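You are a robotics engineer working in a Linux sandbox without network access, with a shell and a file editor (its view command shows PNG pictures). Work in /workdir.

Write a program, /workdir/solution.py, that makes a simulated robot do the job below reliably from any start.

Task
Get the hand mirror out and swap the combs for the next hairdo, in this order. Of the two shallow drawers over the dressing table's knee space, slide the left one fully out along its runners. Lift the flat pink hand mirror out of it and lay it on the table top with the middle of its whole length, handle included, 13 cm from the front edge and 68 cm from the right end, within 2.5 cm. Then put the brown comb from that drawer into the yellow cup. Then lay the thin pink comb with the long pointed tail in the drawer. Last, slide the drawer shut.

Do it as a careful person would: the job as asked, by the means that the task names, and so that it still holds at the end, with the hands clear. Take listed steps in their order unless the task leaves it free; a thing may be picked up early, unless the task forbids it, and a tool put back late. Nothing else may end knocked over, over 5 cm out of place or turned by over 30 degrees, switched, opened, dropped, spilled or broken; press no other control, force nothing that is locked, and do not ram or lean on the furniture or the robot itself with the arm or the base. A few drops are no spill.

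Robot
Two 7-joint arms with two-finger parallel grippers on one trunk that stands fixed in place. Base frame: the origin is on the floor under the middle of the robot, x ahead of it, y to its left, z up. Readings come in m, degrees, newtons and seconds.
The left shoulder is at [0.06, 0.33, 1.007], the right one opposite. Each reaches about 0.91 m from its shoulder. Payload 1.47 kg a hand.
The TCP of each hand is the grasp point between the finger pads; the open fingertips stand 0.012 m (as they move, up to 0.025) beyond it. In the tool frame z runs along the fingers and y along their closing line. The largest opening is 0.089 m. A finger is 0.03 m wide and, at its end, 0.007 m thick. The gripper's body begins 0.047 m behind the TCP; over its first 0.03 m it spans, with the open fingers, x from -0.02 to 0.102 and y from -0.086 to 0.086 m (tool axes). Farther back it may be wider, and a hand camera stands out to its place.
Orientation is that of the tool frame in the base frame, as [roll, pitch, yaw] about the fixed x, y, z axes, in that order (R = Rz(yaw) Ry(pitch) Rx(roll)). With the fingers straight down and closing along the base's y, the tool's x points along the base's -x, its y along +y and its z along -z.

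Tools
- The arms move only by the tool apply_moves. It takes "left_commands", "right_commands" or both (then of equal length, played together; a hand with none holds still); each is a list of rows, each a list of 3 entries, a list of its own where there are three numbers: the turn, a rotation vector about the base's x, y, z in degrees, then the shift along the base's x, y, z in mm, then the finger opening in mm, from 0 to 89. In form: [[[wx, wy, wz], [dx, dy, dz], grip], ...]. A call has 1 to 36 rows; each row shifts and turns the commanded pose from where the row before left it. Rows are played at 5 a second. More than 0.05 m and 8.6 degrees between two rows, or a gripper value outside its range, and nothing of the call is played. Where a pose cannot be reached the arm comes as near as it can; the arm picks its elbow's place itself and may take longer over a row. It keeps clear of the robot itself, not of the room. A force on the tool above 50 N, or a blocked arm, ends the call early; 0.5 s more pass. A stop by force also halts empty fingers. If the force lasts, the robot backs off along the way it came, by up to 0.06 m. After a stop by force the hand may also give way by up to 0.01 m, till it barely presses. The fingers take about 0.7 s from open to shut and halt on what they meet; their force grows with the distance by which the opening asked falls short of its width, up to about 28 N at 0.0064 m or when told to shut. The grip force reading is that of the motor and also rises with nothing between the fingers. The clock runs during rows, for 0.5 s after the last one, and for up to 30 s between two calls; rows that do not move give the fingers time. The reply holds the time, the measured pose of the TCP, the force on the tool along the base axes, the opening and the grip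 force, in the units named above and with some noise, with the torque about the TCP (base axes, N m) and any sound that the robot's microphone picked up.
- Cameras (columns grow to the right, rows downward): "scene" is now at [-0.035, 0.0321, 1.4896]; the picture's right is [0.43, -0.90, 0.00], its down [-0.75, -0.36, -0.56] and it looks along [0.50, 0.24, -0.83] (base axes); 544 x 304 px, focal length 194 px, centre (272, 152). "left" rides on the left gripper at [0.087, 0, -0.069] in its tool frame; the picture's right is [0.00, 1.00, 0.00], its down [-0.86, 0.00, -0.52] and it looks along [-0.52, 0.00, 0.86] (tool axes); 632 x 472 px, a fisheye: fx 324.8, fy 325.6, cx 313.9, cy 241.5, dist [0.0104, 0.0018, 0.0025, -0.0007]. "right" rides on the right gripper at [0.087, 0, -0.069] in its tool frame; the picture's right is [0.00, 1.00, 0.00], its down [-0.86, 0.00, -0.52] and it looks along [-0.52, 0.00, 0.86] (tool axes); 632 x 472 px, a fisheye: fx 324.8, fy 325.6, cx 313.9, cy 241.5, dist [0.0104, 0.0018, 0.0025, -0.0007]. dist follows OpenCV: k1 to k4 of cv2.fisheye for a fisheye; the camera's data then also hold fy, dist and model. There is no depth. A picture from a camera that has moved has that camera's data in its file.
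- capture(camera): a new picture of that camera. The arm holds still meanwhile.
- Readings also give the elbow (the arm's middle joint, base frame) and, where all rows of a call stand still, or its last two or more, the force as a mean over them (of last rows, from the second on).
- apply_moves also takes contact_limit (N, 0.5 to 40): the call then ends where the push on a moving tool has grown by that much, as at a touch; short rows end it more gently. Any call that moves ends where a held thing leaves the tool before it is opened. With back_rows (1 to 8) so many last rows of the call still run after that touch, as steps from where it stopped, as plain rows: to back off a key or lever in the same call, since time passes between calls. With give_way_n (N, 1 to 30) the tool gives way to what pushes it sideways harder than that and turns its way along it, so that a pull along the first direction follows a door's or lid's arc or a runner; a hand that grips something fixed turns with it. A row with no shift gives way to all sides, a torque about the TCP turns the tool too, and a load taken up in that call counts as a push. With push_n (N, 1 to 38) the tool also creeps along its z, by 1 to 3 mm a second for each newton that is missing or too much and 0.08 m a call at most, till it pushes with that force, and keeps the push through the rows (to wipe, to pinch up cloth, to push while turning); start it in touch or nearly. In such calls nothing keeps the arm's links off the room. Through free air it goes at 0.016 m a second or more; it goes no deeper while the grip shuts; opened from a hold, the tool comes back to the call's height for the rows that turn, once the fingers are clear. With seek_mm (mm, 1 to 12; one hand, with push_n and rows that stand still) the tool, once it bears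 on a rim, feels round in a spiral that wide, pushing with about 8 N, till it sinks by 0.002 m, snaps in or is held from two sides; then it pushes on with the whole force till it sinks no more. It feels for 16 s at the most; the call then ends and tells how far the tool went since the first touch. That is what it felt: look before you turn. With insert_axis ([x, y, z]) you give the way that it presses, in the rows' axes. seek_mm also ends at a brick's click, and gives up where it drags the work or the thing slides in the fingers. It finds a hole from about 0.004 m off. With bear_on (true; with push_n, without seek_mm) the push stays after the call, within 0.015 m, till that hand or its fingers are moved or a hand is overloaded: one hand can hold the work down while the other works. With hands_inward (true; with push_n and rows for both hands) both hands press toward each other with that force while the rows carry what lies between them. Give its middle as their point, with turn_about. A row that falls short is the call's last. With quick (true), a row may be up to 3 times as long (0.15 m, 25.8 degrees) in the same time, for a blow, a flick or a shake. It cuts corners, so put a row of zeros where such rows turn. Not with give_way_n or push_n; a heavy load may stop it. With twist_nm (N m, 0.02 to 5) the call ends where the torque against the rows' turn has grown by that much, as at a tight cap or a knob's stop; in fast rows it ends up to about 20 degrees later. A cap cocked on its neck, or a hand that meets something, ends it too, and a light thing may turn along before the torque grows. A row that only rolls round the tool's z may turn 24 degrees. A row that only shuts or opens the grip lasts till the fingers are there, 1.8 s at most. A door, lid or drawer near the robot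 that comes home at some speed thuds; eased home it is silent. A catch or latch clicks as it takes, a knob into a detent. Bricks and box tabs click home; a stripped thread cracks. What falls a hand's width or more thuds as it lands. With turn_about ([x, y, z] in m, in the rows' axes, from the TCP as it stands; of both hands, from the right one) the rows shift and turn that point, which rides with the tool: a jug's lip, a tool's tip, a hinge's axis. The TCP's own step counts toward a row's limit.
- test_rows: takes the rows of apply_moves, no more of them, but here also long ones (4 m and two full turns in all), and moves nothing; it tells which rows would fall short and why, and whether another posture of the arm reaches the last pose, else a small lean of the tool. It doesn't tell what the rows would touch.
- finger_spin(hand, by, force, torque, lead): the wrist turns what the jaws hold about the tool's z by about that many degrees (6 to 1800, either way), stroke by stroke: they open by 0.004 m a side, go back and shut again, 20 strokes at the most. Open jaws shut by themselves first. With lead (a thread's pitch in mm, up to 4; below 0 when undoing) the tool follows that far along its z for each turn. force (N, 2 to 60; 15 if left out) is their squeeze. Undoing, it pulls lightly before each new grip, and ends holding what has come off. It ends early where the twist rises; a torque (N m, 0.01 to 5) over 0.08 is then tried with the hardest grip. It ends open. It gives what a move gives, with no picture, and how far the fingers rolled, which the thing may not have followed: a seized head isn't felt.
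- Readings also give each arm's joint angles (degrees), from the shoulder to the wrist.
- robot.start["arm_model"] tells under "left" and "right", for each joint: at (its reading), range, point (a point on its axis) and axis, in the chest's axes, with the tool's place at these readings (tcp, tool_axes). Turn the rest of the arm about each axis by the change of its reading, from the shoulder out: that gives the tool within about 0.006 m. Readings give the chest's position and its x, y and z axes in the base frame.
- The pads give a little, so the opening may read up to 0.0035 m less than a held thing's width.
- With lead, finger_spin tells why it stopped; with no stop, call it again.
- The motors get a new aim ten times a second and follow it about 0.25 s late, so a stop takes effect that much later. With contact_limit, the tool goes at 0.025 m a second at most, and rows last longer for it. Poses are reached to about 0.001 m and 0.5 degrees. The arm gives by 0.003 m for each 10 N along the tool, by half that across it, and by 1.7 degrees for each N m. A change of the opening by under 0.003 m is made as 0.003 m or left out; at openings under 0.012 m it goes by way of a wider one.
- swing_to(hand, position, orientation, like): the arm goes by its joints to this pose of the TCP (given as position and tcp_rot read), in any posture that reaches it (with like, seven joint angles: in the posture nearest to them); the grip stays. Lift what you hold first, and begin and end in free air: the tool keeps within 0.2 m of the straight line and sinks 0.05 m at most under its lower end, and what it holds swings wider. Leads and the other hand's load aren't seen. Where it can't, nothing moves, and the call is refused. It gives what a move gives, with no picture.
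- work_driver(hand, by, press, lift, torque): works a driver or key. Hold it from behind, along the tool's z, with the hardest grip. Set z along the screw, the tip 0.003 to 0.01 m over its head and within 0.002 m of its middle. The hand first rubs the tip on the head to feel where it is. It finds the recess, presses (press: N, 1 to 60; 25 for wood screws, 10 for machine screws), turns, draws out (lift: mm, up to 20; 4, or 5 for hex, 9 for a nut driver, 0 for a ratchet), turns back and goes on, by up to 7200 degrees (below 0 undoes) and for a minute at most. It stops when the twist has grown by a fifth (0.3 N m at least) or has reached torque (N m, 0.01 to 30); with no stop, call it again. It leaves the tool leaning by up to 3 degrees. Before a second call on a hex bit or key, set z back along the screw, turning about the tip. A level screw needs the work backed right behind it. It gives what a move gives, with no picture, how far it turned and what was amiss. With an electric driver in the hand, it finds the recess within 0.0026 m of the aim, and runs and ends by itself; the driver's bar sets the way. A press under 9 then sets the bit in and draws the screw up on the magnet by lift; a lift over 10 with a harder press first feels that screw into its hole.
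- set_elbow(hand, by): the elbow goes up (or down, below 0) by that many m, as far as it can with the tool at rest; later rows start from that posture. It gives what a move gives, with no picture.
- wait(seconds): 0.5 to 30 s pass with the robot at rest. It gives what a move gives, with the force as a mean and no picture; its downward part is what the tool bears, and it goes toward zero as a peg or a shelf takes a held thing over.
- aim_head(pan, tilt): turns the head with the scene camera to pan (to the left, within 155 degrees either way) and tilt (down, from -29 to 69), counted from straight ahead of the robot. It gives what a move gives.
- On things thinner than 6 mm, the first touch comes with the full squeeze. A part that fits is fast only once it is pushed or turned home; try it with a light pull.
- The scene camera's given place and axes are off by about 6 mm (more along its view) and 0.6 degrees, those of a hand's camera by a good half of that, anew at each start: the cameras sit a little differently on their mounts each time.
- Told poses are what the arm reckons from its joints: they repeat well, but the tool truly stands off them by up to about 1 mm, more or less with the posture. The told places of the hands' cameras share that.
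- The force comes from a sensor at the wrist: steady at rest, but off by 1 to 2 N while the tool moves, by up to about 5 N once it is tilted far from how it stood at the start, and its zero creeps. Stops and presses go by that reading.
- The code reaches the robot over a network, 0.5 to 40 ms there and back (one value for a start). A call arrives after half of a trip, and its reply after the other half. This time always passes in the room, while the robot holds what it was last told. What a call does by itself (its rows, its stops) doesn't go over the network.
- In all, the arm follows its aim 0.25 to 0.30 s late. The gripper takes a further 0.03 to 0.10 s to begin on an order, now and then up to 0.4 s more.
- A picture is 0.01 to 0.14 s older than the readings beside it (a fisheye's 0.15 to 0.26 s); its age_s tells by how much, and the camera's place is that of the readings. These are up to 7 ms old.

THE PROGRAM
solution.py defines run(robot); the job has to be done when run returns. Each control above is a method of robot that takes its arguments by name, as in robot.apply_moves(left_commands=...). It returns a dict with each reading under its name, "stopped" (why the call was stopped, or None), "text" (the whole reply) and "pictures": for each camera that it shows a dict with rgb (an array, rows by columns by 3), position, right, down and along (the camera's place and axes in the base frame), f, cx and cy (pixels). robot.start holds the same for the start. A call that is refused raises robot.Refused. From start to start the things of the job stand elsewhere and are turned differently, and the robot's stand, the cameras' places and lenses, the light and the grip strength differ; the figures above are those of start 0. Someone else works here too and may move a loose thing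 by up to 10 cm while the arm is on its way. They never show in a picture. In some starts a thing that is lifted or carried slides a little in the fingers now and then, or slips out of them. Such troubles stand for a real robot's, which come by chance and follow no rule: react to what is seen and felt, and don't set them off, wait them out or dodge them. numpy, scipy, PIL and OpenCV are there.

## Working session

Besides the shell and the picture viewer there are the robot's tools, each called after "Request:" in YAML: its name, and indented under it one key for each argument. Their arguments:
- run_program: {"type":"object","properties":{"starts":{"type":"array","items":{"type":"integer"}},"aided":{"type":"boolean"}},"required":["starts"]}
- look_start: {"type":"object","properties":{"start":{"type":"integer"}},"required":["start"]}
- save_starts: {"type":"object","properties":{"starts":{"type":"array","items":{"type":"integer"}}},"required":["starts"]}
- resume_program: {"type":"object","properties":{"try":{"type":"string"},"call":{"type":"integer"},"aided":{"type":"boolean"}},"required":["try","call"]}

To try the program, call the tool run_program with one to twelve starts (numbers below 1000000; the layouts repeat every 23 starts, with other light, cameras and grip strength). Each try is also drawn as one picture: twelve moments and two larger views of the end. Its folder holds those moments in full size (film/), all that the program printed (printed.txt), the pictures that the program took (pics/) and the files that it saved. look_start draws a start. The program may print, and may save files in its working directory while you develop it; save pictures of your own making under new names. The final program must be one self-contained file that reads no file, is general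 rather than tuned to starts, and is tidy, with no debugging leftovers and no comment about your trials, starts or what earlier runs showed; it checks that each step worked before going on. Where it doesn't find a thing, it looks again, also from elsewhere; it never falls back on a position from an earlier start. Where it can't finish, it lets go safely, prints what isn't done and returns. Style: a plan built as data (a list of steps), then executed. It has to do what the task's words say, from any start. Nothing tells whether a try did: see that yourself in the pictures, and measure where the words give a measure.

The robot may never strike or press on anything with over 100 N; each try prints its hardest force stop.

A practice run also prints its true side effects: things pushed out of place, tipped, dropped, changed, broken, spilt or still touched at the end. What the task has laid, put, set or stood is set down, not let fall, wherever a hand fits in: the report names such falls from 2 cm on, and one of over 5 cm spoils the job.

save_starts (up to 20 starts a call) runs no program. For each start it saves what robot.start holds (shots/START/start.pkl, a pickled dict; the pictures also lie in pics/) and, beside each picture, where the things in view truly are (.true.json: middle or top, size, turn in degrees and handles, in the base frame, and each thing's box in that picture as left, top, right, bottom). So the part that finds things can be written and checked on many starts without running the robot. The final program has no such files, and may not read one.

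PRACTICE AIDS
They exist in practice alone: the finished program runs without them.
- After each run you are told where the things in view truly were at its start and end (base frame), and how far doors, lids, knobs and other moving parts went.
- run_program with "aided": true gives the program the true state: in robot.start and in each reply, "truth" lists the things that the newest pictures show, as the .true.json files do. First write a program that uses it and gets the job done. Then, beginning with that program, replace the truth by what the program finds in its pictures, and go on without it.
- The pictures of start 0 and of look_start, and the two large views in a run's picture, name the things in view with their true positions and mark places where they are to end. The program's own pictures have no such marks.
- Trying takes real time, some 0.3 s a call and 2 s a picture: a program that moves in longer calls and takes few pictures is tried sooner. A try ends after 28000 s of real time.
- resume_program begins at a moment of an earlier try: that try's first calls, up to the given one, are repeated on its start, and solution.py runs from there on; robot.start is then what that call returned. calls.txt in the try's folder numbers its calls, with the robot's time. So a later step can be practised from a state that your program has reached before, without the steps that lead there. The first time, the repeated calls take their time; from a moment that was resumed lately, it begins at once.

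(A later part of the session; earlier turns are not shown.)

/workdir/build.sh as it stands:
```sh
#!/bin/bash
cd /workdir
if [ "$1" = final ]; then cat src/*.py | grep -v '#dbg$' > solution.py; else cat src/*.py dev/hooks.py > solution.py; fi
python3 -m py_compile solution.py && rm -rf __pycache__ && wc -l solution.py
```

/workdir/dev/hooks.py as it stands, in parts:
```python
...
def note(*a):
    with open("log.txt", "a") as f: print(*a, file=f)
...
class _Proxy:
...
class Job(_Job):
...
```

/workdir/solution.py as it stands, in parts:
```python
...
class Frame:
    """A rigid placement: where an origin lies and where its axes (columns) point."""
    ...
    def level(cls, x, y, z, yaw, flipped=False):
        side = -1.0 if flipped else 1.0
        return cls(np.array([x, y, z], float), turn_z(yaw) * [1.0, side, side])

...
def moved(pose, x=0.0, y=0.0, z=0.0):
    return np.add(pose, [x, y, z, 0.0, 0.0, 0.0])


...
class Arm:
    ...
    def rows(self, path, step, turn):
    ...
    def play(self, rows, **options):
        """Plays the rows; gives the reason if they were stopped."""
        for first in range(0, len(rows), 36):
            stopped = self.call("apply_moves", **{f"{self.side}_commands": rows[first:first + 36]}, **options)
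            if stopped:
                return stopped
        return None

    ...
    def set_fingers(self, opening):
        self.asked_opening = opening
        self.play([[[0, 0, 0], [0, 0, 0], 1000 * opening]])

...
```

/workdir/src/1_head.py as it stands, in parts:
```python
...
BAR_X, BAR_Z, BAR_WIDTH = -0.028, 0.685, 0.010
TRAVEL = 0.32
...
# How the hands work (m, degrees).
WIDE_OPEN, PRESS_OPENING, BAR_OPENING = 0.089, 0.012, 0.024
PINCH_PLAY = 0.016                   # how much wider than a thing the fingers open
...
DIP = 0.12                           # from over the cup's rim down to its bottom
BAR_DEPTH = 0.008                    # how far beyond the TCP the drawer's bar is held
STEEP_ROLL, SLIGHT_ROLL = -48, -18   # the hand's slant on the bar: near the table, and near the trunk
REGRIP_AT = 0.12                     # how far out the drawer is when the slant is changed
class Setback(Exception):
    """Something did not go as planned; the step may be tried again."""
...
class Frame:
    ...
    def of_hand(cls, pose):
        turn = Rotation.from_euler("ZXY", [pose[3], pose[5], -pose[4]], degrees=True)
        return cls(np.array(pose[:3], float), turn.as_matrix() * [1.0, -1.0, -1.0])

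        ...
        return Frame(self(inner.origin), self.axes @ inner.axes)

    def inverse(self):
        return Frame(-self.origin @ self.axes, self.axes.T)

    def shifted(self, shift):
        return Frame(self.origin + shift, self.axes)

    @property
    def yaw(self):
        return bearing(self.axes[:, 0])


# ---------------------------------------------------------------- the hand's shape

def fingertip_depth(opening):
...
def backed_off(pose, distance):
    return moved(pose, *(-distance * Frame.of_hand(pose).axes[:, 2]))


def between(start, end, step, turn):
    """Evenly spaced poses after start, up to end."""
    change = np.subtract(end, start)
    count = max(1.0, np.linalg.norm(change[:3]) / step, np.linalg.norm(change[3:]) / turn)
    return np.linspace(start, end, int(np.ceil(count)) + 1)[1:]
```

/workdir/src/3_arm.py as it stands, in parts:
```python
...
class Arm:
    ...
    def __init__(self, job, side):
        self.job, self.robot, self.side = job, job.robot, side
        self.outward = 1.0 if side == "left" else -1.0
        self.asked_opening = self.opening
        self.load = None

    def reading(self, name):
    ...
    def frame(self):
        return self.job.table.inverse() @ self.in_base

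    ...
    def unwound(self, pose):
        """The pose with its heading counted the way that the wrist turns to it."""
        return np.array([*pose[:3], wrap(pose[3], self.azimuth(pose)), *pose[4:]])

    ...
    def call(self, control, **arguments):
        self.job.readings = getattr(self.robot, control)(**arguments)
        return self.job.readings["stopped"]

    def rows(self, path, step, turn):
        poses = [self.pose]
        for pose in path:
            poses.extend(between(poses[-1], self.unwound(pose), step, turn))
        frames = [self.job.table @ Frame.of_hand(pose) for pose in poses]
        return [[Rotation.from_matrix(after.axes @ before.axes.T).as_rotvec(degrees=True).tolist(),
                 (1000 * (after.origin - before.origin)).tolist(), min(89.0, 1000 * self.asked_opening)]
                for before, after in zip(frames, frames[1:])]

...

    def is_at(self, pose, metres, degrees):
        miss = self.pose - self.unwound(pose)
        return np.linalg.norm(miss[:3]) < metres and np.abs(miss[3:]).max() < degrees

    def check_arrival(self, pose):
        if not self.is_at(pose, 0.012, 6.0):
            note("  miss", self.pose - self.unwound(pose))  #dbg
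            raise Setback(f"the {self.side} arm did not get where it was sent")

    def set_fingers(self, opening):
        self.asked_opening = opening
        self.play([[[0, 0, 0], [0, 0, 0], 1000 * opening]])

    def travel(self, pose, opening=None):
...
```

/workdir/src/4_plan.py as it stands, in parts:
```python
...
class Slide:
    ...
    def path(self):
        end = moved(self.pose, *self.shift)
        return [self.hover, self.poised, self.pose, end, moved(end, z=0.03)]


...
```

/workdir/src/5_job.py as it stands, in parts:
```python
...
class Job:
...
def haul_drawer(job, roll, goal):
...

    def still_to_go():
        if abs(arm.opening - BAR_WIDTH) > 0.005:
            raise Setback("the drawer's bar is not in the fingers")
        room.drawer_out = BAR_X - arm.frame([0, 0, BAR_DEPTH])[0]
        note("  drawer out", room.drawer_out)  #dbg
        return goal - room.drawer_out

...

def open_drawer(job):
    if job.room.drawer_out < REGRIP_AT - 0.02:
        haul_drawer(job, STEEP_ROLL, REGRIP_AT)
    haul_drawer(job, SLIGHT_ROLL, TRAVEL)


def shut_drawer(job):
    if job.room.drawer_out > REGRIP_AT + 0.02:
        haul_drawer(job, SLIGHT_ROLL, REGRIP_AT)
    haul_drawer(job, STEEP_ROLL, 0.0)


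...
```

```bash
cd /workdir; cut -c1-260 runs/012_start22/log.txt
```

```text
STEP find the dressing table
  table [0.603 0.08  0.   ] -0.15 0.5215601
1 swing l t4.4 [-0.0199  0.3608  1.0499] [ 0. 35.  0.] F [-0.2, 0.2, -0.2] o 0.0888 0.0 q [-24, -11, 10, 129, 20, 29, -28] ez 1.30   
2 swing r t7.6 [-0.0204 -0.4498  1.0501] [-0. 35. -0.] F [0.6, 0.6, -1.0] o 0.0888 0.0 q [-22, -14, 17, 132, 15, 27, -15] ez 1.30   
4 capture left | pink tail comb [0.1045 0.1763 0.762 ] -92.0 0 | plastic cup [ 0.0811 -0.0388  0.81  ] 5.0 0
  cup [ 0.08   -0.0475] 0.8993625 0.0022683754
5 apply r t10.2 [-0.0202 -0.4499  1.0502] [-0. 35. -0.] F [0.2, 0.6, -1.2] o 0.0116 0.0 q [-22, -14, 17, 132, 14, 27, -15] ez 1.30   
6 apply r t14.7 [-0.0498 -0.0009  0.7324] [ 90.   0. -48.] F [0.1, 1.0, -1.5] o 0.0116 0.0 q [24, 48, 27, 104, -107, 47, 39] ez 1.17   
7 apply r t17.2 [-0.0282 -0.0004  0.7319] [ 90.  -1. -48.] F [-0.7, 0.8, -1.1] o 0.0116 0.0 q [24, 50, 26, 100, -107, 46, 37] ez 1.16 {'contact_limit': 4} stopped in row 10 (right hand): the force on the tool changed by as much as was asked; the commanded pose
  table by touch [0.5987 0.08   0.    ]
8 apply r t19.0 [-0.0535  0.0004  0.7583] [ 90.  -1. -48.] F [0.3, 0.9, -1.6] o 0.0116 0.1 q [24, 44, 27, 106, -104, 48, 38] ez 1.19   
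STEP slide the left drawer fully out
9 apply r t20.1 [-0.0716 -0.0007  0.7236] [ 90.   0. -48.] F [0.2, 0.9, -1.6] o 0.0116 0.0 q [26, 47, 26, 107, -108, 48, 43] ez 1.17   
10 apply r t21.1 [-0.0716 -0.0007  0.7237] [ 90.   0. -48.] F [0.1, 0.9, -1.6] o 0.0237 0.1 q [26, 47, 26, 107, -108, 48, 43] ez 1.17   
11 apply r t21.8 [-0.0546  0.0011  0.7095] [ 90.  -0. -48.] F [0.5, 0.7, -1.4] o 0.0237 0.0 q [26, 50, 25, 103, -109, 48, 43] ez 1.16   
12 apply r t24.4 [-0.0339 -0.0007  0.69  ] [ 90.  -0. -48.] F [0.2, 0.8, -1.5] o 0.0237 0.1 q [26, 54, 24, 98, -111, 46, 42] ez 1.14 {'contact_limit': 8}  
13 apply r t25.4 [-0.0321 -0.0007  0.6912] [ 90.  -0. -48.] F [2.2, 1.0, 0.8] o 0.0096 27.8 q [26, 54, 24, 98, -111, 46, 41] ez 1.14   
  drawer out -0.0018950098532851886
  drawer out -0.0018950098532851886
14 apply r t28.5 [-0.1445 -0.0014  0.6911] [ 91.  -1. -49.] F [15.3, 4.3, -1.4] o 0.0096 27.9 q [32, 47, 27, 114, -109, 55, 53] ez 1.17 {'give_way_n': 5}  
  drawer out 0.11054784246623325
15 apply r t30.3 [-0.1447 -0.0015  0.6909] [ 91.  -1. -49.] F [0.3, 1.1, -1.6] o 0.0244 0.0 q [32, 47, 27, 114, -109, 55, 53] ez 1.17   
16 apply r t31.7 [-0.1934  0.0012  0.7235] [ 91.  -1. -48.] F [0.4, 1.2, -1.1] o 0.0244 0.1 q [34, 40, 30, 121, -104, 57, 54] ez 1.20   
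17 apply r t33.4 [-0.1565  0.0003  0.7405] [ 90.   0. -18.] F [0.2, 0.2, -0.8] o 0.0244 0.1 q [14, 41, 39, 112, -68, 40, 9] ez 1.20   
18 apply r t34.2 [-0.1496 -0.0004  0.7188] [ 90.   0. -18.] F [0.4, 0.4, -0.5] o 0.0244 0.1 q [15, 44, 37, 111, -70, 38, 10] ez 1.19   
19 apply r t36.7 [-0.1407 -0.0005  0.6918] [ 90.  -0. -18.] F [0.1, 0.1, -0.5] o 0.0244 0.0 q [17, 49, 34, 107, -73, 38, 11] ez 1.17 {'contact_limit': 8}  
20 apply r t37.7 [-0.1403 -0.0004  0.6921] [ 90.  -0. -18.] F [1.2, 0.3, 0.1] o 0.0096 28.0 q [17, 48, 34, 107, -73, 38, 11] ez 1.17   
  drawer out 0.10977898745474404
  drawer out 0.10977898745474404
21 apply r t42.3 [-0.3265 -0.0011  0.6923] [ 90.  -0. -19.] F [15.2, -5.7, 0.9] o 0.0096 28.6 q [29, 38, 37, 127, -78, 39, 39] ez 1.21 {'give_way_n': 5}  
  miss [ 0.012  -0.0007  0.0002 -0.1915 -0.0027 -1.1   ]
  drawer out 0.2958323676721229
SETBACK the right arm did not get where it was sent
24 apply r t45.7 [-0.3265 -0.0012  0.6922] [ 91.  -1. -19.] F [0.4, 0.1, -0.7] o 0.0231 0.1 q [29, 38, 37, 127, -78, 39, 38] ez 1.21   
25 apply r t47.1 [-0.3514  0.0031  0.7292] [ 90.  -0. -18.] F [0.4, 0.3, -0.7] o 0.0231 0.1 q [27, 31, 42, 131, -70, 39, 35] ez 1.24   
  miss [-0.0117  0.004  -0.0008 -0.2731  0.5291  0.7992]
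SETBACK in let_go the right arm did not get where it was sent
STEP slide the left drawer fully out
26 apply r t47.9 [-0.3423  0.0011  0.741 ] [ 90.   0. -18.] F [0.1, 0.2, -0.7] o 0.0231 0.1 q [25, 29, 43, 131, -68, 39, 33] ez 1.24   
27 apply r t48.6 [-0.3354 -0.0003  0.7191] [ 90.   0. -18.] F [0.0, 0.2, -0.7] o 0.0231 0.1 q [27, 33, 40, 130, -72, 38, 35] ez 1.23   
28 apply r t51.2 [-0.3263 -0.0003  0.6927] [ 90.   0. -18.] F [-0.1, 0.5, -0.8] o 0.0231 0.0 q [29, 37, 36, 127, -77, 37, 38] ez 1.21 {'contact_limit': 8}  
29 apply r t52.3 [-0.3267 -0.0004  0.6926] [ 91.  -0. -18.] F [-2.2, -0.1, -0.4] o 0.0096 28.0 q [29, 37, 36, 128, -77, 37, 37] ez 1.21   
  drawer out 0.2961532613344782
  drawer out 0.2961532613344782
30 apply r t53.3 [-0.3269 -0.0005  0.6926] [ 90.  -0. -19.] F [13.0, 1.5, -0.6] o 0.0096 27.6 q [30, 37, 36, 128, -78, 38, 38] ez 1.21 {'give_way_n': 5}  
  drawer out 0.2962868726234898
31 apply r t56.9 [-0.3486 -0.0006  0.6927] [ 90.  -0. -19.] F [21.8, 4.3, -0.7] o 0.01 28.0 q [32, 36, 37, 129, -78, 39, 42] ez 1.22 {'contact_limit': 12}  
32 apply r t60.6 [-0.3486 -0.0006  0.6927] [ 90.  -0. -19.] F [21.6, 4.3, -0.9] o 0.01 28.2 q [32, 36, 37, 129, -78, 39, 42] ez 1.22 {'contact_limit': 20}  
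  miss [ 0.03    0.      0.      0.0004 -0.0001 -0.1   ]
SETBACK the right arm did not get where it was sent
35 apply r t64.1 [-0.3489 -0.0006  0.6928] [ 90.  -0. -19.] F [0.2, 0.1, -0.6] o 0.0244 0.0 q [32, 36, 37, 129, -78, 39, 42] ez 1.22   
36 apply r t64.8 [-0.3578 -0.0002  0.6977] [ 90.  -0. -18.] F [2.8, 0.4, -1.8] o 0.0248 1.1 q [31, 36, 38, 130, -76, 38, 41] ez 1.22   
  miss [ 0.0043  0.0002 -0.0329  0.0607  0.1073  1.0998]
SETBACK in let_go the right arm did not get where it was sent
STEP slide the left drawer fully out
37 apply r t65.8 [-0.344  -0.0011  0.7388] [ 90.  -0. -18.] F [0.1, 0.1, -0.9] o 0.0244 0.1 q [26, 29, 42, 132, -67, 38, 32] ez 1.24   
38 apply r t66.8 [-0.3422 -0.      0.7372] [ 89.  -0. -20.] F [1.1, 0.6, -0.3] o 0.0244 0.0 q [28, 29, 41, 131, -69, 40, 36] ez 1.24  stopped in row 1 (right hand): the force on the tool passed its limit at 62 N (the readings are from after the stop); the comm
SETBACK stopped in row 1 (right hand): the force on the tool passed its limit at 62 N (the readings are from after the stop); the commanded pose is now the measured one
41 apply r t70.3 [-0.3553 -0.0006  0.7741] [ 90.   0. -20.] F [0.2, 0.3, -0.8] o 0.0244 0.1 q [25, 22, 46, 134, -60, 40, 30] ez 1.26   
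cpu 1.694052997
```

View /workdir/runs/012_start22/film.png

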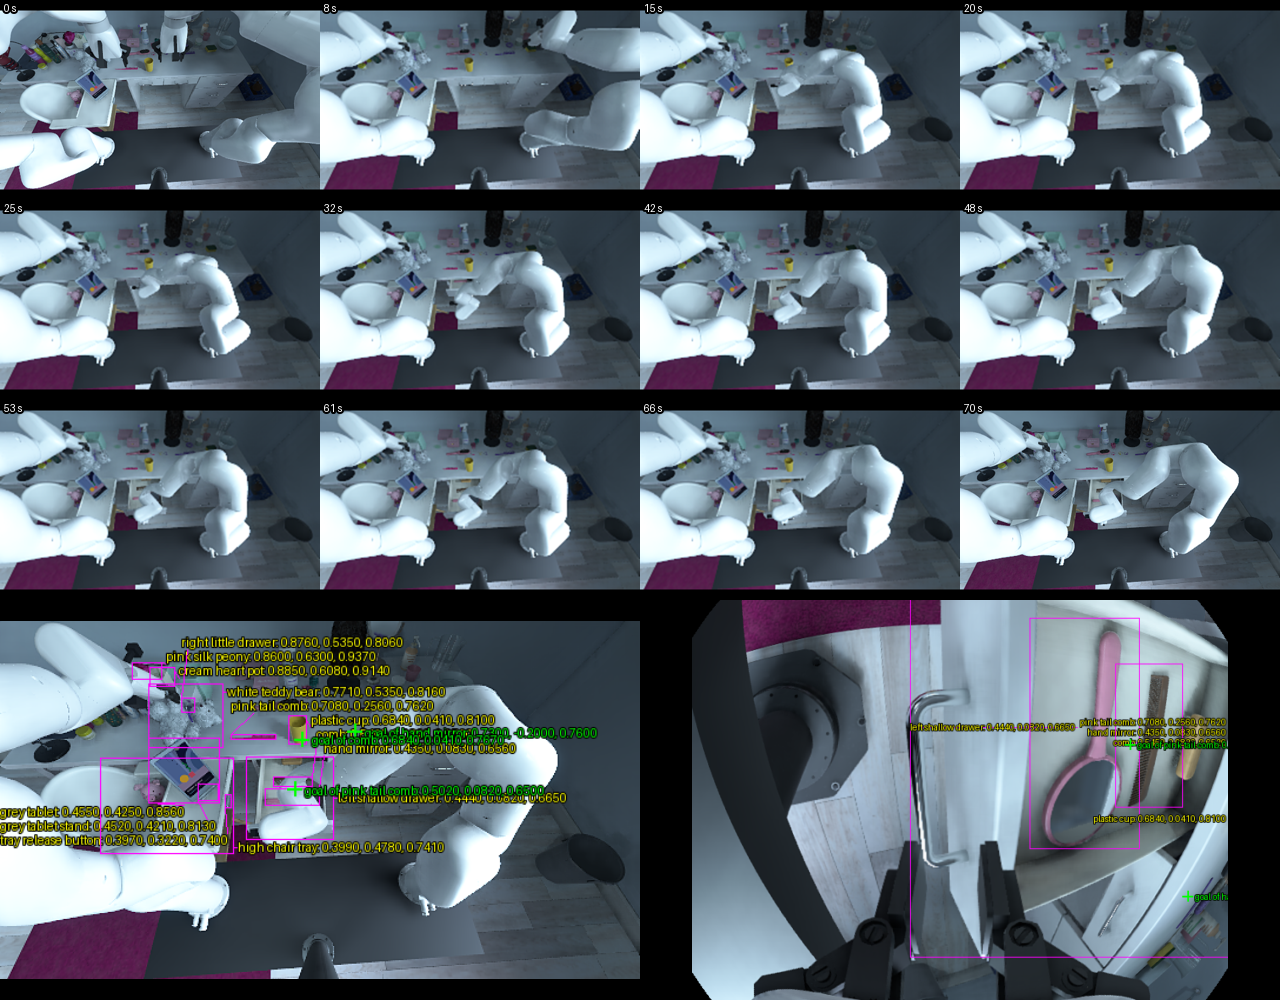

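```bash
cd /workdir; cat src/*.py dev/hooks.py > solution.py; cat >> solution.py <<'E'
def run(robot):
    robot=_Proxy(robot); job=Job(robot); job.table=Frame.level(0.5987,0.08,0,-0.15); a=job.right; a.asked_opening=0
    def T(): note('   TEXT', [l for l in job.readings['text'].split('\n') if not l.startswith(('left_','right_','chest','head','time'))])
    T()
    a.play(a.rows([moved(a.pose,x=-0.012)],0.01,7),give_way_n=5); T()
    a.play(a.rows([moved(a.pose,x=-0.03)],0.002,3),contact_limit=12); T()
    a.play(a.rows([moved(a.pose,x=-0.03)],0.002,3),contact_limit=20); T()
    a.play(a.rows([moved(a.pose,x=0.03)],0.005,3)); T()
    a.play(a.rows([moved(a.pose,x=0.05)],0.01,3),give_way_n=5); T()
    a.play(a.rows([moved(a.pose,x=0.0)],0.01,3)); T()
    a.play(a.rows([moved(a.pose,x=0.001)],0.01,3)); T()
    a.play(a.rows([moved(a.pose,x=0.05)],0.01,3),give_way_n=5); T()
    a.set_fingers(0.024); T()
    a.play(a.rows([moved(a.pose,z=0.001)],0.01,3)); T()
E
```

```text
(no output)
```

Request:
resume_program:
  try: "012_start22"
  call: 29

```text
start 22: the program ran to its end; ended at 69 s after 10 calls; force stops 0; side effects: drawer is still touched; hand mirror was dragged, not carried; picture: runs/013_start22/film.png
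truly, at the start (base frame, m): left shallow drawer middle [0.764, 0.082, 0.665], slid to 0.0 (shut 0.0, open 0.32); dressing table front strip top [0.73, -0.3, 0.76], turned -90.0 degrees; plastic cup middle [0.684, 0.041, 0.81], turned 5.0 degrees; pink tail comb middle [0.708, 0.256, 0.762], turned -92.0 degrees; tablet power button middle [0.51, 0.423, 0.951], slid to -0.0 (shut 0.0, open 0.001); grey tablet middle [0.455, 0.425, 0.856], turned -40.0 degrees; tray release button middle [0.397, 0.322, 0.74], slid to -0.0 (shut 0.0, open 0.006); grey tablet stand middle [0.452, 0.421, 0.813], turned -40.0 degrees
truly, at the end (base frame, m): left shallow drawer middle [0.546, 0.082, 0.665], slid to 0.2177 (shut 0.0, open 0.32); hand mirror middle [0.537, 0.083, 0.656], turned -90.0 degrees; dressing table front strip top [0.73, -0.3, 0.76], turned -90.0 degrees; comb middle [0.647, 0.082, 0.652], turned -85.0 degrees; plastic cup middle [0.684, 0.041, 0.81], turned 5.0 degrees; pink tail comb middle [0.708, 0.256, 0.762], turned -92.0 degrees; left shallow drawer tray top [0.604, 0.082, 0.65], turned -90.0 degrees; tablet power button middle [0.51, 0.423, 0.951], slid to -0.0 (shut 0.0, open 0.001); grey tablet middle [0.455, 0.425, 0.856], turned -40.0 degrees; tray release button middle [0.397, 0.322, 0.74], slid to -0.0 (shut 0.0, open 0.006); grey tablet stand middle [0.452, 0.421, 0.813], turned -40.0 degrees; white teddy bear middle [0.771, 0.535, 0.816]; pink silk peony middle [0.86, 0.63, 0.937], turned -63.0 degrees; high chair tray middle [0.399, 0.478, 0.741], slid to 0.0 (shut 0.0, open 0.07); cream heart pot middle [0.885, 0.608, 0.914], turned -90.0 degrees; nail brush middle [0.737, 0.082, 0.667], turned -90.0 degrees
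truly, parts that move: left shallow drawer slides from 0 (shut) to 320 (open) mm: 0 at the start, 0 to 320 on the way, 217.7 at the end; tablet power button slides from 0 (shut) to 1 (open) mm: -0 at the start, -0 to -0 on the way, -0 at the end; tray release button slides from 0 (shut) to 6 (open) mm: -0 at the start, -0 to -0 on the way, -0 at the end; high chair tray slides from 0 (shut) to 70 (open) mm: 0 at the start, 0 to 0 on the way, 0 at the end; right little drawer slides from 0 (shut) to 52 (open) mm: 0 at the start, 0 to 0 on the way, 0 at the end; middle little drawer slides from 0 (shut) to 52 (open) mm: 0 at the start, 0 to 0 on the way, 0 at the end; right shallow drawer slides from 0 (shut) to 320 (open) mm: 0 at the start, 0 to 0 on the way, 0 at the end
```

```bash
cd /workdir; cut -c1-600 $(ls -d runs/* | tail -1)/log.txt
```

```text
   TEXT ["right joints allow a turn about the tool's z of: [140.0, -50.0]"]
1 apply r t53.3 [-0.3269 -0.0004  0.6928] [ 90.  -0. -19.] F [12.9, 1.5, -0.6] o 0.0096 28.2 q [30, 37, 36, 128, -78, 38, 38] ez 1.22 {'give_way_n': 5}  
   TEXT ["right joints allow a turn about the tool's z of: [140.0, -40.0]"]
2 apply r t56.9 [-0.3484 -0.0006  0.6928] [ 90.  -0. -19.] F [21.7, 4.3, -0.9] o 0.01 27.8 q [32, 36, 37, 129, -78, 39, 42] ez 1.22 {'contact_limit': 12}  
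   TEXT ["right joints allow a turn about the tool's z of: [0.0, 0.0]"]
3 apply r t60.4 [-0.3484 -0.0006  0.6928] [ 90.  -0. -19.] F [21.8, 4.4, -0.9] o 0.01 28.0 q [32, 36, 37, 129, -78, 39, 42] ez 1.22 {'contact_limit': 20}  
   TEXT ["right joints allow a turn about the tool's z of: [0.0, 0.0]"]
4 apply r t62.2 [-0.3474 -0.0007  0.6926] [ 91.  -1. -17.] F [-14.0, -2.9, 1.8] o 0.0096 27.8 q [30, 37, 37, 129, -76, 38, 39] ez 1.22   
   TEXT ["right joints allow a turn about the tool's z of: [140.0, -40.0]"]
5 apply r t63.8 [-0.2963 -0.0005  0.6926] [ 91.  -0. -17.] F [-12.8, -3.3, 3.5] o 0.0096 28.1 q [27, 38, 35, 125, -76, 36, 32] ez 1.21 {'give_way_n': 5}  
   TEXT ["right joints allow a turn about the tool's z of: [240.0, -210.0]"]
6 apply r t64.5 [-0.2963 -0.0005  0.6926] [ 91.  -0. -17.] F [-12.6, -3.2, 3.3] o 0.0096 27.8 q [27, 38, 35, 125, -76, 36, 32] ez 1.21   
   TEXT ["right joints allow a turn about the tool's z of: [240.0, -210.0]"]
7 apply r t65.3 [-0.296  -0.0005  0.6926] [ 91.  -0. -17.] F [-14.0, -4.5, 3.9] o 0.0096 27.9 q [27, 38, 35, 125, -76, 36, 32] ez 1.21   
   TEXT ["right joints allow a turn about the tool's z of: [240.0, -210.0]"]
8 apply r t67.0 [-0.2459 -0.0001  0.6927] [ 91.  -0. -18.] F [-13.6, -3.0, 1.5] o 0.0096 28.0 q [24, 40, 33, 120, -75, 35, 25] ez 1.20 {'give_way_n': 5}  
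   TEXT ["right joints allow a turn about the tool's z of: [240.0, -200.0]"]
9 apply r t68.3 [-0.2458 -0.      0.6928] [ 91.  -0. -18.] F [0.1, 0.2, -0.7] o 0.0244 0.0 q [24, 40, 33, 120, -74, 35, 25] ez 1.20   
   TEXT ["right joints allow a turn about the tool's z of: [240.0, -200.0]"]
10 apply r t69.1 [-0.2399 -0.0003  0.6943] [ 90.  -0. -18.] F [-5.2, -0.3, -0.5] o 0.0237 0.1 q [24, 40, 32, 120, -75, 36, 26] ez 1.20   
   TEXT ["right joints allow a turn about the tool's z of: [240.0, -200.0]"]
```

```bash
cd /workdir
python3 - <<'E'
s=open('/workdir/src/3_arm.py').read()
a=s.index('    def rows('); b=s.index('    def is_at(')
s=s[:a]+'''    def play(self, path, step, turn=7.0, **options):
        """Sends the hand along the path in short rows; gives the reason if it was stopped."""
        poses = [self.aim]
        for pose in path:
            poses.extend(between(poses[-1], self.unwound(pose), step, turn))
        frames = [self.job.table @ Frame.of_hand(pose) for pose in poses]
        rows = [[Rotation.from_matrix(after.axes @ before.axes.T).as_rotvec(degrees=True).tolist(),
                 (1000 * (after.origin - before.origin)).tolist(), min(89.0, 1000 * self.asked_opening)]
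                for before, after in zip(frames, frames[1:])]
        self.lead = np.zeros(3)
        for first in range(0, len(rows), 36):
            stopped = self.call("apply_moves", **{f"{self.side}_commands": rows[first:first + 36]}, **options)
            if stopped:
                return stopped
        lag = poses[-1][:3] - self.pose[:3]
        if np.linalg.norm(lag) > 0.002:
            self.lead = lag
        return None

    def move(self, *path, step=0.03):
        stopped = self.play(path, step)
        if stopped:
            raise Setback(stopped)
        self.check_arrival(path[-1])

    def feel(self, *path, limit, step=0.003):
        """Moves slowly until something pushes back; tells whether it did."""
        stopped = self.play(path, step, 3.0, contact_limit=limit)
        if not stopped:
            self.check_arrival(path[-1])
        elif "force" not in stopped:
            raise Setback(stopped)
        return bool(stopped)

'''+s[b:]
s=s.replace('''        self.play([[[0, 0, 0], [0, 0, 0], 1000 * opening]])
''','''        self.call("apply_moves", **{f"{self.side}_commands": [[[0, 0, 0], [0, 0, 0], min(89.0, 1000 * opening)]]})
''')
s=s.replace('''        self.asked_opening = self.opening
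''','''        self.asked_opening = self.opening
        self.lead = np.zeros(3)
''',1)
s=s.replace('''    @property
    def parking(self):''','''    @property
    def aim(self):
        """The commanded pose: a hand that works against a force stays behind it."""
        return moved(self.pose, *self.lead)

    @property
    def parking(self):''')
open('/workdir/src/3_arm.py','w').write(s)
s=open('/workdir/src/5_job.py').read()
a=s.index('    def still_to_go():'); b=s.index('def open_drawer')
s=s[:a]+'''    def haul(by, step, **options):
        stopped = arm.play([moved(arm.aim, x=-by)], step, **options)
        check_bar()
        return stopped

    def check_bar():
        if abs(arm.opening - BAR_WIDTH) > 0.004:
            raise Setback("the drawer's bar is not in the fingers")
        room.drawer_out = BAR_X - arm.frame([0, 0, BAR_DEPTH])[0]
        note("  drawer out", room.drawer_out)  #dbg

    check_bar()
    way, to_stop = np.sign(goal - room.drawer_out), goal in (0.0, TRAVEL)
    haul(goal - room.drawer_out - way * 0.010, 0.01, give_way_n=5)
    for _ in range(3 * to_stop):
        haul(goal - room.drawer_out + way * 0.005, 0.002, contact_limit=12)
        if way * (goal - room.drawer_out) < 0.003:
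            break
    arm.move(arm.pose, step=0.004)
    arm.set_fingers(BAR_OPENING)
    arm.move(backed_off(arm.pose, 0.05), step=0.015)
    if way * (goal - room.drawer_out) > (0.005 if to_stop else 0.04):
        raise Setback("the drawer stopped short")


'''+s[b:]
s=s.replace("REGRIP_AT - 0.02","REGRIP_AT - 0.04").replace("REGRIP_AT + 0.02","REGRIP_AT + 0.04")
open('/workdir/src/5_job.py','w').write(s)
s=open('/workdir/src/1_head.py').read()
s=s.replace("0.089, 0.012, 0.024","0.089, 0.012, 0.021").replace("BAR_DEPTH = 0.008","BAR_DEPTH = 0.011").replace("= -48, -18","= -48, -13")
open('/workdir/src/1_head.py','w').write(s)
E
./build.sh; cat > L <<'E'
#!/bin/bash
# L [rundir-pattern] [from-regex] : show log
d=$(ls -d /workdir/runs/*${1}* | tail -1); echo $d
sed -n "/${2:-STEP}/,\$p" $d/log.txt | sed -e 's/stopped in row \([0-9]*\) ([a-z]* hand): the force on the tool changed.*/TOUCH\1/' -e "s/{'contact_limit': \([0-9.]*\)}/lim\1/" -e 's/  */ /g' -e 's/\[ /[/g' -e 's/apply //' | cut -c1-${3:-220}
E
chmod +x L
```

```text
1204 solution.py
```

Request:
run_program:
  starts: [22]
  aided: true

```text
start 22: the program ran to its end; ended at 168 s after 97 calls; force stops 0; side effects: none; picture: runs/014_start22/film.png
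truly, at the start (base frame, m): left shallow drawer middle [0.764, 0.082, 0.665], slid to 0.0 (shut 0.0, open 0.32); dressing table front strip top [0.73, -0.3, 0.76], turned -90.0 degrees; plastic cup middle [0.684, 0.041, 0.81], turned 5.0 degrees; pink tail comb middle [0.708, 0.256, 0.762], turned -92.0 degrees; tablet power button middle [0.51, 0.423, 0.951], slid to -0.0 (shut 0.0, open 0.001); grey tablet middle [0.455, 0.425, 0.856], turned -40.0 degrees; tray release button middle [0.397, 0.322, 0.74], slid to -0.0 (shut 0.0, open 0.006); grey tablet stand middle [0.452, 0.421, 0.813], turned -40.0 degrees
truly, at the end (base frame, m): left shallow drawer middle [0.444, 0.082, 0.665], slid to 0.32 (shut 0.0, open 0.32); hand mirror middle [0.727, -0.199, 0.766], turned -61.0 degrees; dressing table front strip top [0.73, -0.3, 0.76], turned -90.0 degrees; comb middle [0.504, 0.081, 0.652], turned -85.0 degrees; plastic cup middle [0.684, 0.041, 0.81], turned 5.0 degrees; pink tail comb middle [0.708, 0.256, 0.762], turned -92.0 degrees; left shallow drawer tray top [0.502, 0.082, 0.65], turned -90.0 degrees; tablet power button middle [0.51, 0.423, 0.951], slid to -0.0 (shut 0.0, open 0.001); grey tablet middle [0.455, 0.425, 0.856], turned -40.0 degrees; grey tablet stand middle [0.452, 0.421, 0.813], turned -40.0 degrees; white teddy bear middle [0.771, 0.535, 0.816]; pink silk peony middle [0.86, 0.63, 0.937], turned -63.0 degrees; high chair tray middle [0.399, 0.478, 0.741], slid to 0.0 (shut 0.0, open 0.07); cream heart pot middle [0.885, 0.608, 0.914], turned -90.0 degrees; tray release button middle [0.397, 0.322, 0.74], slid to -0.0 (shut 0.0, open 0.006); right little drawer middle [0.876, 0.535, 0.806], slid to 0.0 (shut 0.0, open 0.052)
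truly, parts that move: left shallow drawer slides from 0 (shut) to 320 (open) mm: 0 at the start, 0 to 320 on the way, 320 at the end; tablet power button slides from 0 (shut) to 1 (open) mm: -0 at the start, -0 to -0 on the way, -0 at the end; tray release button slides from 0 (shut) to 6 (open) mm: -0 at the start, -0 to -0 on the way, -0 at the end; high chair tray slides from 0 (shut) to 70 (open) mm: 0 at the start, 0 to 0 on the way, 0 at the end; right little drawer slides from 0 (shut) to 52 (open) mm: 0 at the start, 0 to 0 on the way, 0 at the end; middle little drawer slides from 0 (shut) to 52 (open) mm: 0 at the start, 0 to 0 on the way, 0 at the end; right shallow drawer slides from 0 (shut) to 320 (open) mm: 0 at the start, 0 to 0 on the way, 0 at the end
put the brown comb into the yellow cup: the right arm did not get where it was sent
letting go: the right arm did not get where it was sent
put the brown comb into the yellow cup: the right arm did not get where it was sent
put the brown comb into the yellow cup: the right arm did not get where it was sent
letting go: the right arm did not get where it was sent
put the brown comb into the yellow cup: the right arm did not get where it was sent
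letting go: the right arm did not get where it was sent
Not done: put the brown comb into the yellow cup; lay the tail comb in the drawer; slide the drawer shut.
```

```bash
cd /workdir; ./L start22 "STEP slide the left"
```

```text
/workdir/runs/014_start22
STEP slide the left drawer fully out
9 r t19.9 [-0.0721 -0.0001 0.7253] [90. 0. -48.] F [0.2, 1.0, -1.6] o 0.0116 0.1 q [26, 46, 27, 107, -109, 49, 44] ez 1.18 
10 r t20.9 [-0.0725 0.0001 0.7252] [90. 0. -48.] F [0.1, 0.8, -1.7] o 0.0208 0.0 q [26, 46, 27, 107, -109, 49, 44] ez 1.18 
11 r t21.6 [-0.0572 -0.0001 0.7117] [90. -0. -48.] F [0.1, 0.9, -1.5] o 0.0208 0.0 q [26, 50, 26, 104, -109, 48, 43] ez 1.16 
12 r t24.2 [-0.037 -0.0004 0.6922] [90. 0. -48.] F [0.2, 0.9, -1.3] o 0.0208 0.0 q [26, 54, 24, 99, -110, 46, 42] ez 1.14 lim8 
13 r t25.2 [-0.0353 -0.0005 0.6941] [90. -0. -48.] F [2.2, 1.2, 0.9] o 0.01 27.6 q [26, 54, 24, 99, -110, 46, 41] ez 1.14 
 drawer out -0.0008584902959436307
14 r t28.1 [-0.1344 -0.0007 0.694 ] [91. -1. -49.] F [15.0, 2.4, -1.4] o 0.0096 28.2 q [31, 47, 27, 113, -109, 54, 52] ez 1.17 {'give_way_n': 5} 
 drawer out 0.09813935853311737
15 r t29.3 [-0.1343 -0.0007 0.6941] [91. -1. -48.] F [-0.3, -3.4, 4.0] o 0.0096 27.4 q [31, 47, 27, 113, -109, 54, 51] ez 1.17 
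16 r t30.7 [-0.1345 -0.0007 0.6939] [91. -1. -48.] F [0.3, 1.1, -1.5] o 0.0216 0.0 q [31, 47, 27, 113, -109, 54, 51] ez 1.17 
17 r t32.0 [-0.1721 0.0019 0.7253] [91. -1. -48.] F [0.3, 0.9, -1.8] o 0.0216 0.0 q [32, 40, 30, 119, -104, 55, 51] ez 1.20 
18 r t33.8 [-0.1405 0.0024 0.7428] [90. 0. -13.] F [0.1, 0.4, -0.5] o 0.0216 0.0 q [11, 44, 42, 108, -61, 42, 0] ez 1.19 
19 r t34.7 [-0.1354 0.0027 0.7207] [90. -0. -13.] F [0.3, 0.1, -0.7] o 0.0216 0.1 q [12, 48, 39, 106, -63, 42, 0] ez 1.17 
20 r t37.2 [-0.1295 0.0023 0.6944] [90. 0. -13.] F [0.0, 0.2, -0.4] o 0.0216 0.1 q [14, 51, 37, 104, -65, 40, 2] ez 1.16 lim8 
21 r t38.2 [-0.1269 0.0023 0.6951] [90. -0. -13.] F [3.9, 1.0, -0.4] o 0.01 27.9 q [14, 51, 36, 104, -66, 40, 2] ez 1.16 
 drawer out 0.09638035438211885
22 r t43.2 [-0.3308 0.0013 0.6949] [91. 0. -14.] F [15.3, -1.6, 0.1] o 0.0096 28.2 q [26, 38, 38, 128, -73, 36, 33] ez 1.21 {'give_way_n': 5} 
 drawer out 0.3000557072545209
23 r t46.3 [-0.3485 0.0014 0.695 ] [91. 0. -15.] F [23.1, -1.2, -0.6] o 0.0096 27.8 q [28, 37, 38, 129, -74, 36, 36] ez 1.22 lim12 
 drawer out 0.3176999772555429
24 r t47.9 [-0.3483 0.0015 0.6951] [91. -0. -14.] F [3.9, -7.7, 7.0] o 0.0096 28.2 q [28, 37, 38, 129, -73, 36, 34] ez 1.22 
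25 r t49.3 [-0.3483 0.0014 0.695 ] [91. -0. -14.] F [0.4, 0.1, -0.5] o 0.0212 0.1 q [28, 37, 38, 129, -73, 36, 34] ez 1.22 
26 r t50.6 [-0.3637 0.0039 0.7407] [91. 0. -14.] F [0.0, 0.2, -0.7] o 0.0212 0.1 q [24, 30, 45, 132, -62, 37, 28] ez 1.24 
STEP lay the hand mirror on the table top
27 r t54.2 [-0.1704 0.0033 0.8776] [180. 0. 0.] F [-0.3, -0.2, -0.2] o 0.0212 0.0 q [-7, 44, 70, 102, -45, 68, -103] ez 1.20 
28 r t55.6 [-0.1705 0.0033 0.8775] [180. 0. 0.] F [-0.2, -0.3, -0.3] o 0.0888 0.0 q [-7, 44, 70, 102, -45, 68, -103] ez 1.20 
30 capture right | hand mirror [-0.1635 0.0026 0.656 ] -90.0 0 | comb [-0.0535 0.0018 0.652 ] -85.0 0 | pink tail comb [0.109 0.1763 0.762 ] -92.0 0 | plastic cup [0.0856 -0.0388 0.81 ] 5.0 0
 find hand mirror [-0.162 -0.0007 0.656 ] -89.4 likeness 0.85 contrast 0.82
 action Grasp right [-0.1622 0.0202 0.6739 -89.4 0. 0. ] Pinch(along=-0.021, across=0.0, width=0.022, heading=0, lean=0, cost=0.0) None
31 r t58.9 [-0.1705 0.0033 0.8775] [180. 0. 0.] F [-0.2, -0.2, -0.2] o 0.038 0.0 q [-7, 44, 70, 102, -45, 68, -103] ez 1.20 
32 r t66.6 [-0.1626 0.0216 0.7443] [-69. 0. 0.] F [0.1, 0.1, 0.0] o 0.038 0.0 q [34, 39, 17, 103, -16, 40, 128] ez 1.20 
33 r t67.8 [-0.1624 0.0231 0.7332] [-89. 0. 0.] F [0.0, -0.3, 0.0] o 0.038 0.0 q [38, 40, 12, 102, -12, 39, 146] ez 1.20 
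35 capture right | hand mirror [-0.1635 0.0026 0.656 ] -90.0 0 | comb [-0.0535 0.0018 0.652 ] -85.0 0 | pink tail comb [0.109 0.1763 0.762 ] -92.0 0 | plastic cup [0.0856 -0.0388 0.81 ] 5.0 0
 find hand mirror [-0.1605 0.0068 0.656 ] -90.0 likeness 0.74 contrast 0.73
 action Grasp right [-0.1605 0.0278 0.6739 -90. 0. 0. ] Pinch(along=-0.021, across=0.0, width=0.022, heading=0, lean=0, cost=0.0) None
36 r t71.0 [-0.1608 0.0308 0.7085] [-90. -0. -0.] F [-0.1, 0.0, 0.0] o 0.038 0.2 q [39, 44, 11, 100, -12, 37, 147] ez 1.18 
37 r t72.7 [-0.1602 0.0302 0.6801] [-90. -0. -0.] F [-0.1, -0.1, 0.2] o 0.038 0.1 q [40, 48, 10, 99, -13, 34, 148] ez 1.17 lim3 
38 r t74.5 [-0.1601 0.0301 0.675 ] [-90. -0. -0.] F [-0.1, -0.1, 0.1] o 0.038 0.0 q [40, 48, 10, 99, -13, 34, 148] ez 1.16 lim3 TOUCH6
 touch True [0.0004 0.0023 0.0011 -0.2497 -0.2 -0.1 ]
39 r t75.3 [-0.1601 0.0301 0.675 ] [-90. -0. -0.] F [0.0, -0.1, 0.0] o 0.038 0.1 q [40, 48, 10, 99, -13, 34, 148] ez 1.16 
40 r t76.2 [-0.1602 0.0302 0.676 ] [-90. 0. -0.] F [0.3, -0.4, 1.0] o 0.0212 28.2 q [41, 48, 10, 98, -13, 35, 148] ez 1.16 
41 r t79.8 [-0.1608 0.0305 0.8151] [-90. 0. -0.] F [0.0, 0.0, -1.8] o 0.0212 27.8 q [39, 32, 12, 100, -8, 49, 145] ez 1.23 
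43 capture right | hand mirror [-0.1615 0.0026 0.794 ] -92.0 0 | comb [-0.0535 0.0018 0.652 ] -85.0 0 | pink tail comb [0.109 0.1763 0.762 ] -92.0 0 | plastic cup [0.0856 -0.0388 0.81 ] 5.0 0
 in hand [0.0028 2.75 ] 0.8331258794442055 before 0.0 0.6450832017817834
 load est [-0.1608 0.0066 0.7971] sag 2.75 true [-0.1615 0.0026 0.794 ] 0
45 capture left | hand mirror [-0.1615 0.0026 0.794 ] -92.0 1 | comb [-0.0535 0.0018 0.652 ] -85.0 0 | pink tail comb [0.109 0.1763 0.762 ] -92.0 0 | plastic cup [0.0856 -0.0388 0.81 ] 5.0 0
 cup [0.0845 -0.047 ] 0.8997146 0.0015009084
46 r t87.1 [0.1175 -0.2582 0.8192] [-60. 0. 0.] F [0.0, -0.2, -1.1] o 0.0212 27.7 q [6, 50, 11, 68, -9, 62, 77] ez 1.16 
48 capture right | hand mirror [0.1292 -0.2827 0.79 ] -62.0 12 | comb [-0.0535 0.0018 0.652 ] -85.0 0 | pink tail comb [0.109 0.1763 0.762 ] -92.0 0 | plastic cup [0.0856 -0.0388 0.81 ] 5.0 0
 in hand [0.0023 -10.75 ] 0.8290843823061526 before 2.75 0.524017201617401
 load est [0.1305 -0.2807 0.7959] sag -10.75 true [0.1292 -0.2827 0.79 ] 12
49 r t89.6 [0.1183 -0.2588 0.8416] [-60. -0. -0.] F [-0.3, -0.2, -1.0] o 0.0212 27.4 q [7, 49, 10, 66, -9, 66, 78] ez 1.16 
51 capture right | hand mirror [0.1292 -0.2807 0.806 ] -62.0 21 | comb [-0.0535 0.0018 0.652 ] -85.0 0 | pink tail comb [0.109 0.1763 0.762 ] -92.0 0 | plastic cup [0.0856 -0.0388 0.81 ] 5.0 0
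 in hand [0. -18.5] 0.776910979945647 before -10.75 0.6442813584095841
 load est [0.1303 -0.2803 0.8145] sag -18.5 true [0.1292 -0.2807 0.806 ] 21
52 r t92.0 [0.1207 -0.2625 0.8602] [-60. -0. 0.] F [0.2, -0.3, -1.2] o 0.0212 27.4 q [6, 48, 11, 64, -8, 68, 76] ez 1.16 
54 capture right | hand mirror [0.1312 -0.2827 0.82 ] -61.0 28 | comb [-0.0535 0.0018 0.652 ] -85.0 0 | pink tail comb [0.109 0.1763 0.762 ] -92.0 0 | plastic cup [0.0856 -0.0388 0.81 ] 5.0 0
 in hand [0.0008 -27. ] 0.7660029864183858 before -18.5 0.6327506558947454
 load est [0.1324 -0.2829 0.8288] sag -27.0 true [0.1312 -0.2827 0.82 ] 28
55 r t94.5 [0.1241 -0.2695 0.8794] [-60. -0. -0.] F [-0.3, -0.1, -1.6] o 0.0212 27.9 q [6, 48, 10, 61, -8, 72, 76] ez 1.16 
57 capture right | hand mirror [0.1343 -0.2897 0.84 ] -61.0 28 | comb [-0.0535 0.0018 0.652 ] -85.0 0 | pink tail comb [0.109 0.1763 0.762 ] -92.0 0 | plastic cup [0.0856 -0.0388 0.81 ] 5.0 0
 in hand [0. -27.75] 0.7528577219671777 before -27.0 0.7518682146793235
 load est [0.1362 -0.2904 0.8493] sag -27.0 true [0.1343 -0.2897 0.84 ] 28
58 r t96.6 [0.1249 -0.2697 0.8794] [-60. 0. 0.] F [-0.2, -0.1, -1.8] o 0.0212 27.7 q [6, 48, 10, 62, -8, 71, 76] ez 1.16 
59 r t102.2 [0.1172 -0.2555 0.7894] [-60. -0. 0.] F [0.0, -0.7, 0.1] o 0.0212 27.5 q [6, 53, 11, 69, -10, 60, 79] ez 1.14 lim6 
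60 r t103.8 [0.1166 -0.2551 0.7864] [-60. -0. 0.] F [-0.2, 0.0, 0.8] o 0.0212 28.5 q [6, 53, 11, 69, -10, 59, 79] ez 1.14 lim4 TOUCH6
 laid True [-0.0001 0.0007 0.0017 -0.25 -0.1 0. ]
61 r t104.8 [0.1166 -0.2551 0.7864] [-60. -0. 0.] F [-0.2, -0.1, 0.3] o 0.0372 0.1 q [6, 53, 11, 69, -10, 59, 79] ez 1.14 
62 r t106.2 [0.1168 -0.2556 0.8469] [-60. -0. 0.] F [-0.1, 0.2, 0.0] o 0.0372 0.1 q [6, 48, 12, 66, -9, 66, 78] ez 1.16 
63 r t109.5 [-0.0189 -0.4495 1.0494] [0. 35. 0.] F [0.1, 0.7, -1.1] o 0.0372 0.0 q [-5, -14, 0, 133, 7, 26, -10] ez 1.30 
64 r t111.4 [-0.0196 -0.4505 1.0494] [0. 35. 0.] F [0.3, 0.8, -1.1] o 0.0888 0.0 q [-5, -14, 0, 133, 7, 26, -10] ez 1.30 
65 swing r t112.5 [-0.02 -0.4501 1.0504] [0. 35. 0.] F [0.2, 0.6, -1.2] o 0.0888 0.1 q [-22, -15, 16, 133, 15, 27, -16] ez 1.30 
67 capture right | hand mirror [0.1292 -0.2787 0.766 ] -61.0 0 | comb [-0.0535 0.0018 0.652 ] -85.0 0 | pink tail comb [0.109 0.1763 0.762 ] -92.0 0 | plastic cup [0.0856 -0.0388 0.81 ] 5.0 0
 find hand mirror [0.1285 -0.2737 0.766 ] -60.0 likeness 0.84 contrast 0.79
STEP put the brown comb into the yellow cup
69 capture left | hand mirror [0.1292 -0.2787 0.766 ] -61.0 0 | comb [-0.0535 0.0018 0.652 ] -85.0 0 | pink tail comb [0.109 0.1763 0.762 ] -92.0 0 | plastic cup [0.0856 -0.0388 0.81 ] 5.0 0
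 cup [0.0853 -0.047 ] 0.89720654 0.0018141841
70 r t121.6 [-0.1673 0.0014 0.8805] [180. -0. -0.] F [-0.2, 0.1, 0.5] o 0.0888 0.0 q [22, 24, 30, 104, -14, 56, -122] ez 1.26 
72 capture right | hand mirror [0.1292 -0.2787 0.766 ] -61.0 0 | comb [-0.0535 0.0018 0.652 ] -85.0 0 | pink tail comb [0.109 0.1763 0.762 ] -92.0 0 | plastic cup [0.0856 -0.0388 0.81 ] 5.0 0
 find brown comb [-0.051 0. 0.652] 95.4 likeness 0.85 contrast 0.74
 action Slide right [-0.0578 0. 0.682 0. 45. 0. ] None [-0.045 0. 0. ]
73 r t125.5 [-0.1674 0.0005 0.8799] [180. -0. -0.] F [-0.2, -0.1, -0.2] o 0.0116 0.1 q [22, 24, 30, 104, -14, 55, -122] ez 1.26 
74 r t131.4 [-0.0997 0.0002 0.7316] [-0. 45. -0.] F [0.0, 1.0, -1.2] o 0.0116 0.0 q [68, 58, -5, 91, 104, -38, -48] ez 1.12 
76 capture right | hand mirror [0.1292 -0.2787 0.766 ] -61.0 0 | comb [-0.0535 0.0018 0.652 ] -85.0 0 | pink tail comb [0.109 0.1763 0.762 ] -92.0 0 | plastic cup [0.0856 -0.0388 0.81 ] 5.0 0
 find brown comb [-0.0547 0.0053 0.652 ] 95.4 likeness 0.83 contrast 0.90
 action Slide right [-0.0615 0.0053 0.682 0. 45. 0. ] None [-0.045 0. 0. ]
77 r t134.8 [-0.1036 0.0053 0.7325] [0. 45. 0.] F [-0.1, 0.9, -1.4] o 0.0116 0.1 q [68, 58, -4, 90, 104, -38, -49] ez 1.12 
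78 r t137.8 [-0.0617 0.005 0.6901] [-0. 45. 0.] F [-0.2, 1.2, -1.7] o 0.0116 0.1 q [63, 67, -3, 79, 103, -37, -52] ez 1.07 lim5 
79 r t139.9 [-0.0613 0.0058 0.6827] [0. 45. 0.] F [0.0, 1.0, -0.8] o 0.0116 0.1 q [63, 68, -3, 78, 103, -37, -52] ez 1.07 lim3 TOUCH8
80 r t142.9 [-0.1066 0.005 0.7112] [-0. 45. 0.] F [0.0, 0.9, -1.5] o 0.0116 0.1 q [68, 60, -4, 90, 101, -38, -44] ez 1.11 
 action Grasp right [-0.1049 0.06 0.6715 95.4 0. 0. ] Pinch(along=0.055, across=0.0, width=0.04, heading=0, lean=0, cost=0.0) None
81 r t146.2 [-0.1064 0.0419 0.7257] [66. 14. -0.] F [0.4, 0.4, -0.2] o 0.0116 0.3 q [25, 91, 87, 46, 90, -73, -175] ez 1.00 
 miss [-0.0015 -0.0181 -0.0058 -29.3991 14.2001 -0.1939]
SETBACK the right arm did not get where it was sent
84 r t149.6 [-0.1117 0.0149 0.7587] [66. 14. -0.] F [0.6, 0.2, 0.0] o 0.0116 0.1 q [14, 87, 87, 65, 91, -74, -166] ez 1.02 
 miss [-0.001 -0.0186 -0.0058 -0.0252 0.1001 -0.0968]
SETBACK in let_go the right arm did not get where it was sent
STEP put the brown comb into the yellow cup
85 r t153.6 [-0.021 -0.4682 1.0453] [0. 35. 0.] F [0.4, 1.2, -0.9] o 0.0116 0.1 q [-65, 60, 111, 103, 100, -76, -132] ez 1.17 
 miss [-0.001 -0.0182 -0.0047 0.0933 -0.0985 0.4921]
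SETBACK the right arm did not get where it was sent
STEP put the brown comb into the yellow cup
89 capture left | hand mirror [0.1292 -0.2787 0.766 ] -61.0 0 | comb [-0.0945 0.0007 0.652 ] -85.0 0 | pink tail comb [0.109 0.1763 0.762 ] -92.0 0 | plastic cup [0.0856 -0.0388 0.81 ] 5.0 0
 cup [0.0853 -0.047 ] 0.9035569 0.0015470858
90 r t159.2 [-0.0679 -0.3251 0.9902] [57. 24. 0.] F [1.0, 0.4, -0.3] o 0.0116 0.1 q [-42, 83, 120, 99, 101, -95, -176] ez 1.07 
 miss [0.1001 -0.3251 0.1102 -122.9098 23.7 0.0916]
SETBACK the right arm did not get where it was sent
93 r t162.1 [-0.0681 -0.328 0.9912] [56. 24. 0.] F [0.7, 0.6, -0.4] o 0.0116 0.0 q [-43, 83, 120, 99, 101, -95, -175] ez 1.07 
 miss [0.0086 0.0104 -0.0355 -0.5 -0. 0. ]
SETBACK in let_go the right arm did not get where it was sent
STEP put the brown comb into the yellow cup
94 r t164.5 [-0.0111 -0.4395 1.015 ] [0. 35. 0.] F [0.1, 0.7, -1.1] o 0.0116 0.0 q [-62, 59, 107, 107, 96, -73, -125] ez 1.17 
 miss [0.0089 0.0105 -0.035 0.1078 0.3 0.0816]
SETBACK the right arm did not get where it was sent
97 r t167.5 [-0.0258 -0.4296 1.0128] [0. 35. 0.] F [0.1, 0.9, -0.9] o 0.0116 0.1 q [-64, 58, 108, 112, 96, -73, -122] ez 1.17 
 miss [0.0084 0.0101 -0.0349 -0.1 0. 0. ]
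SETBACK in let_go the right arm did not get where it was sent
cpu 9.261550023
```

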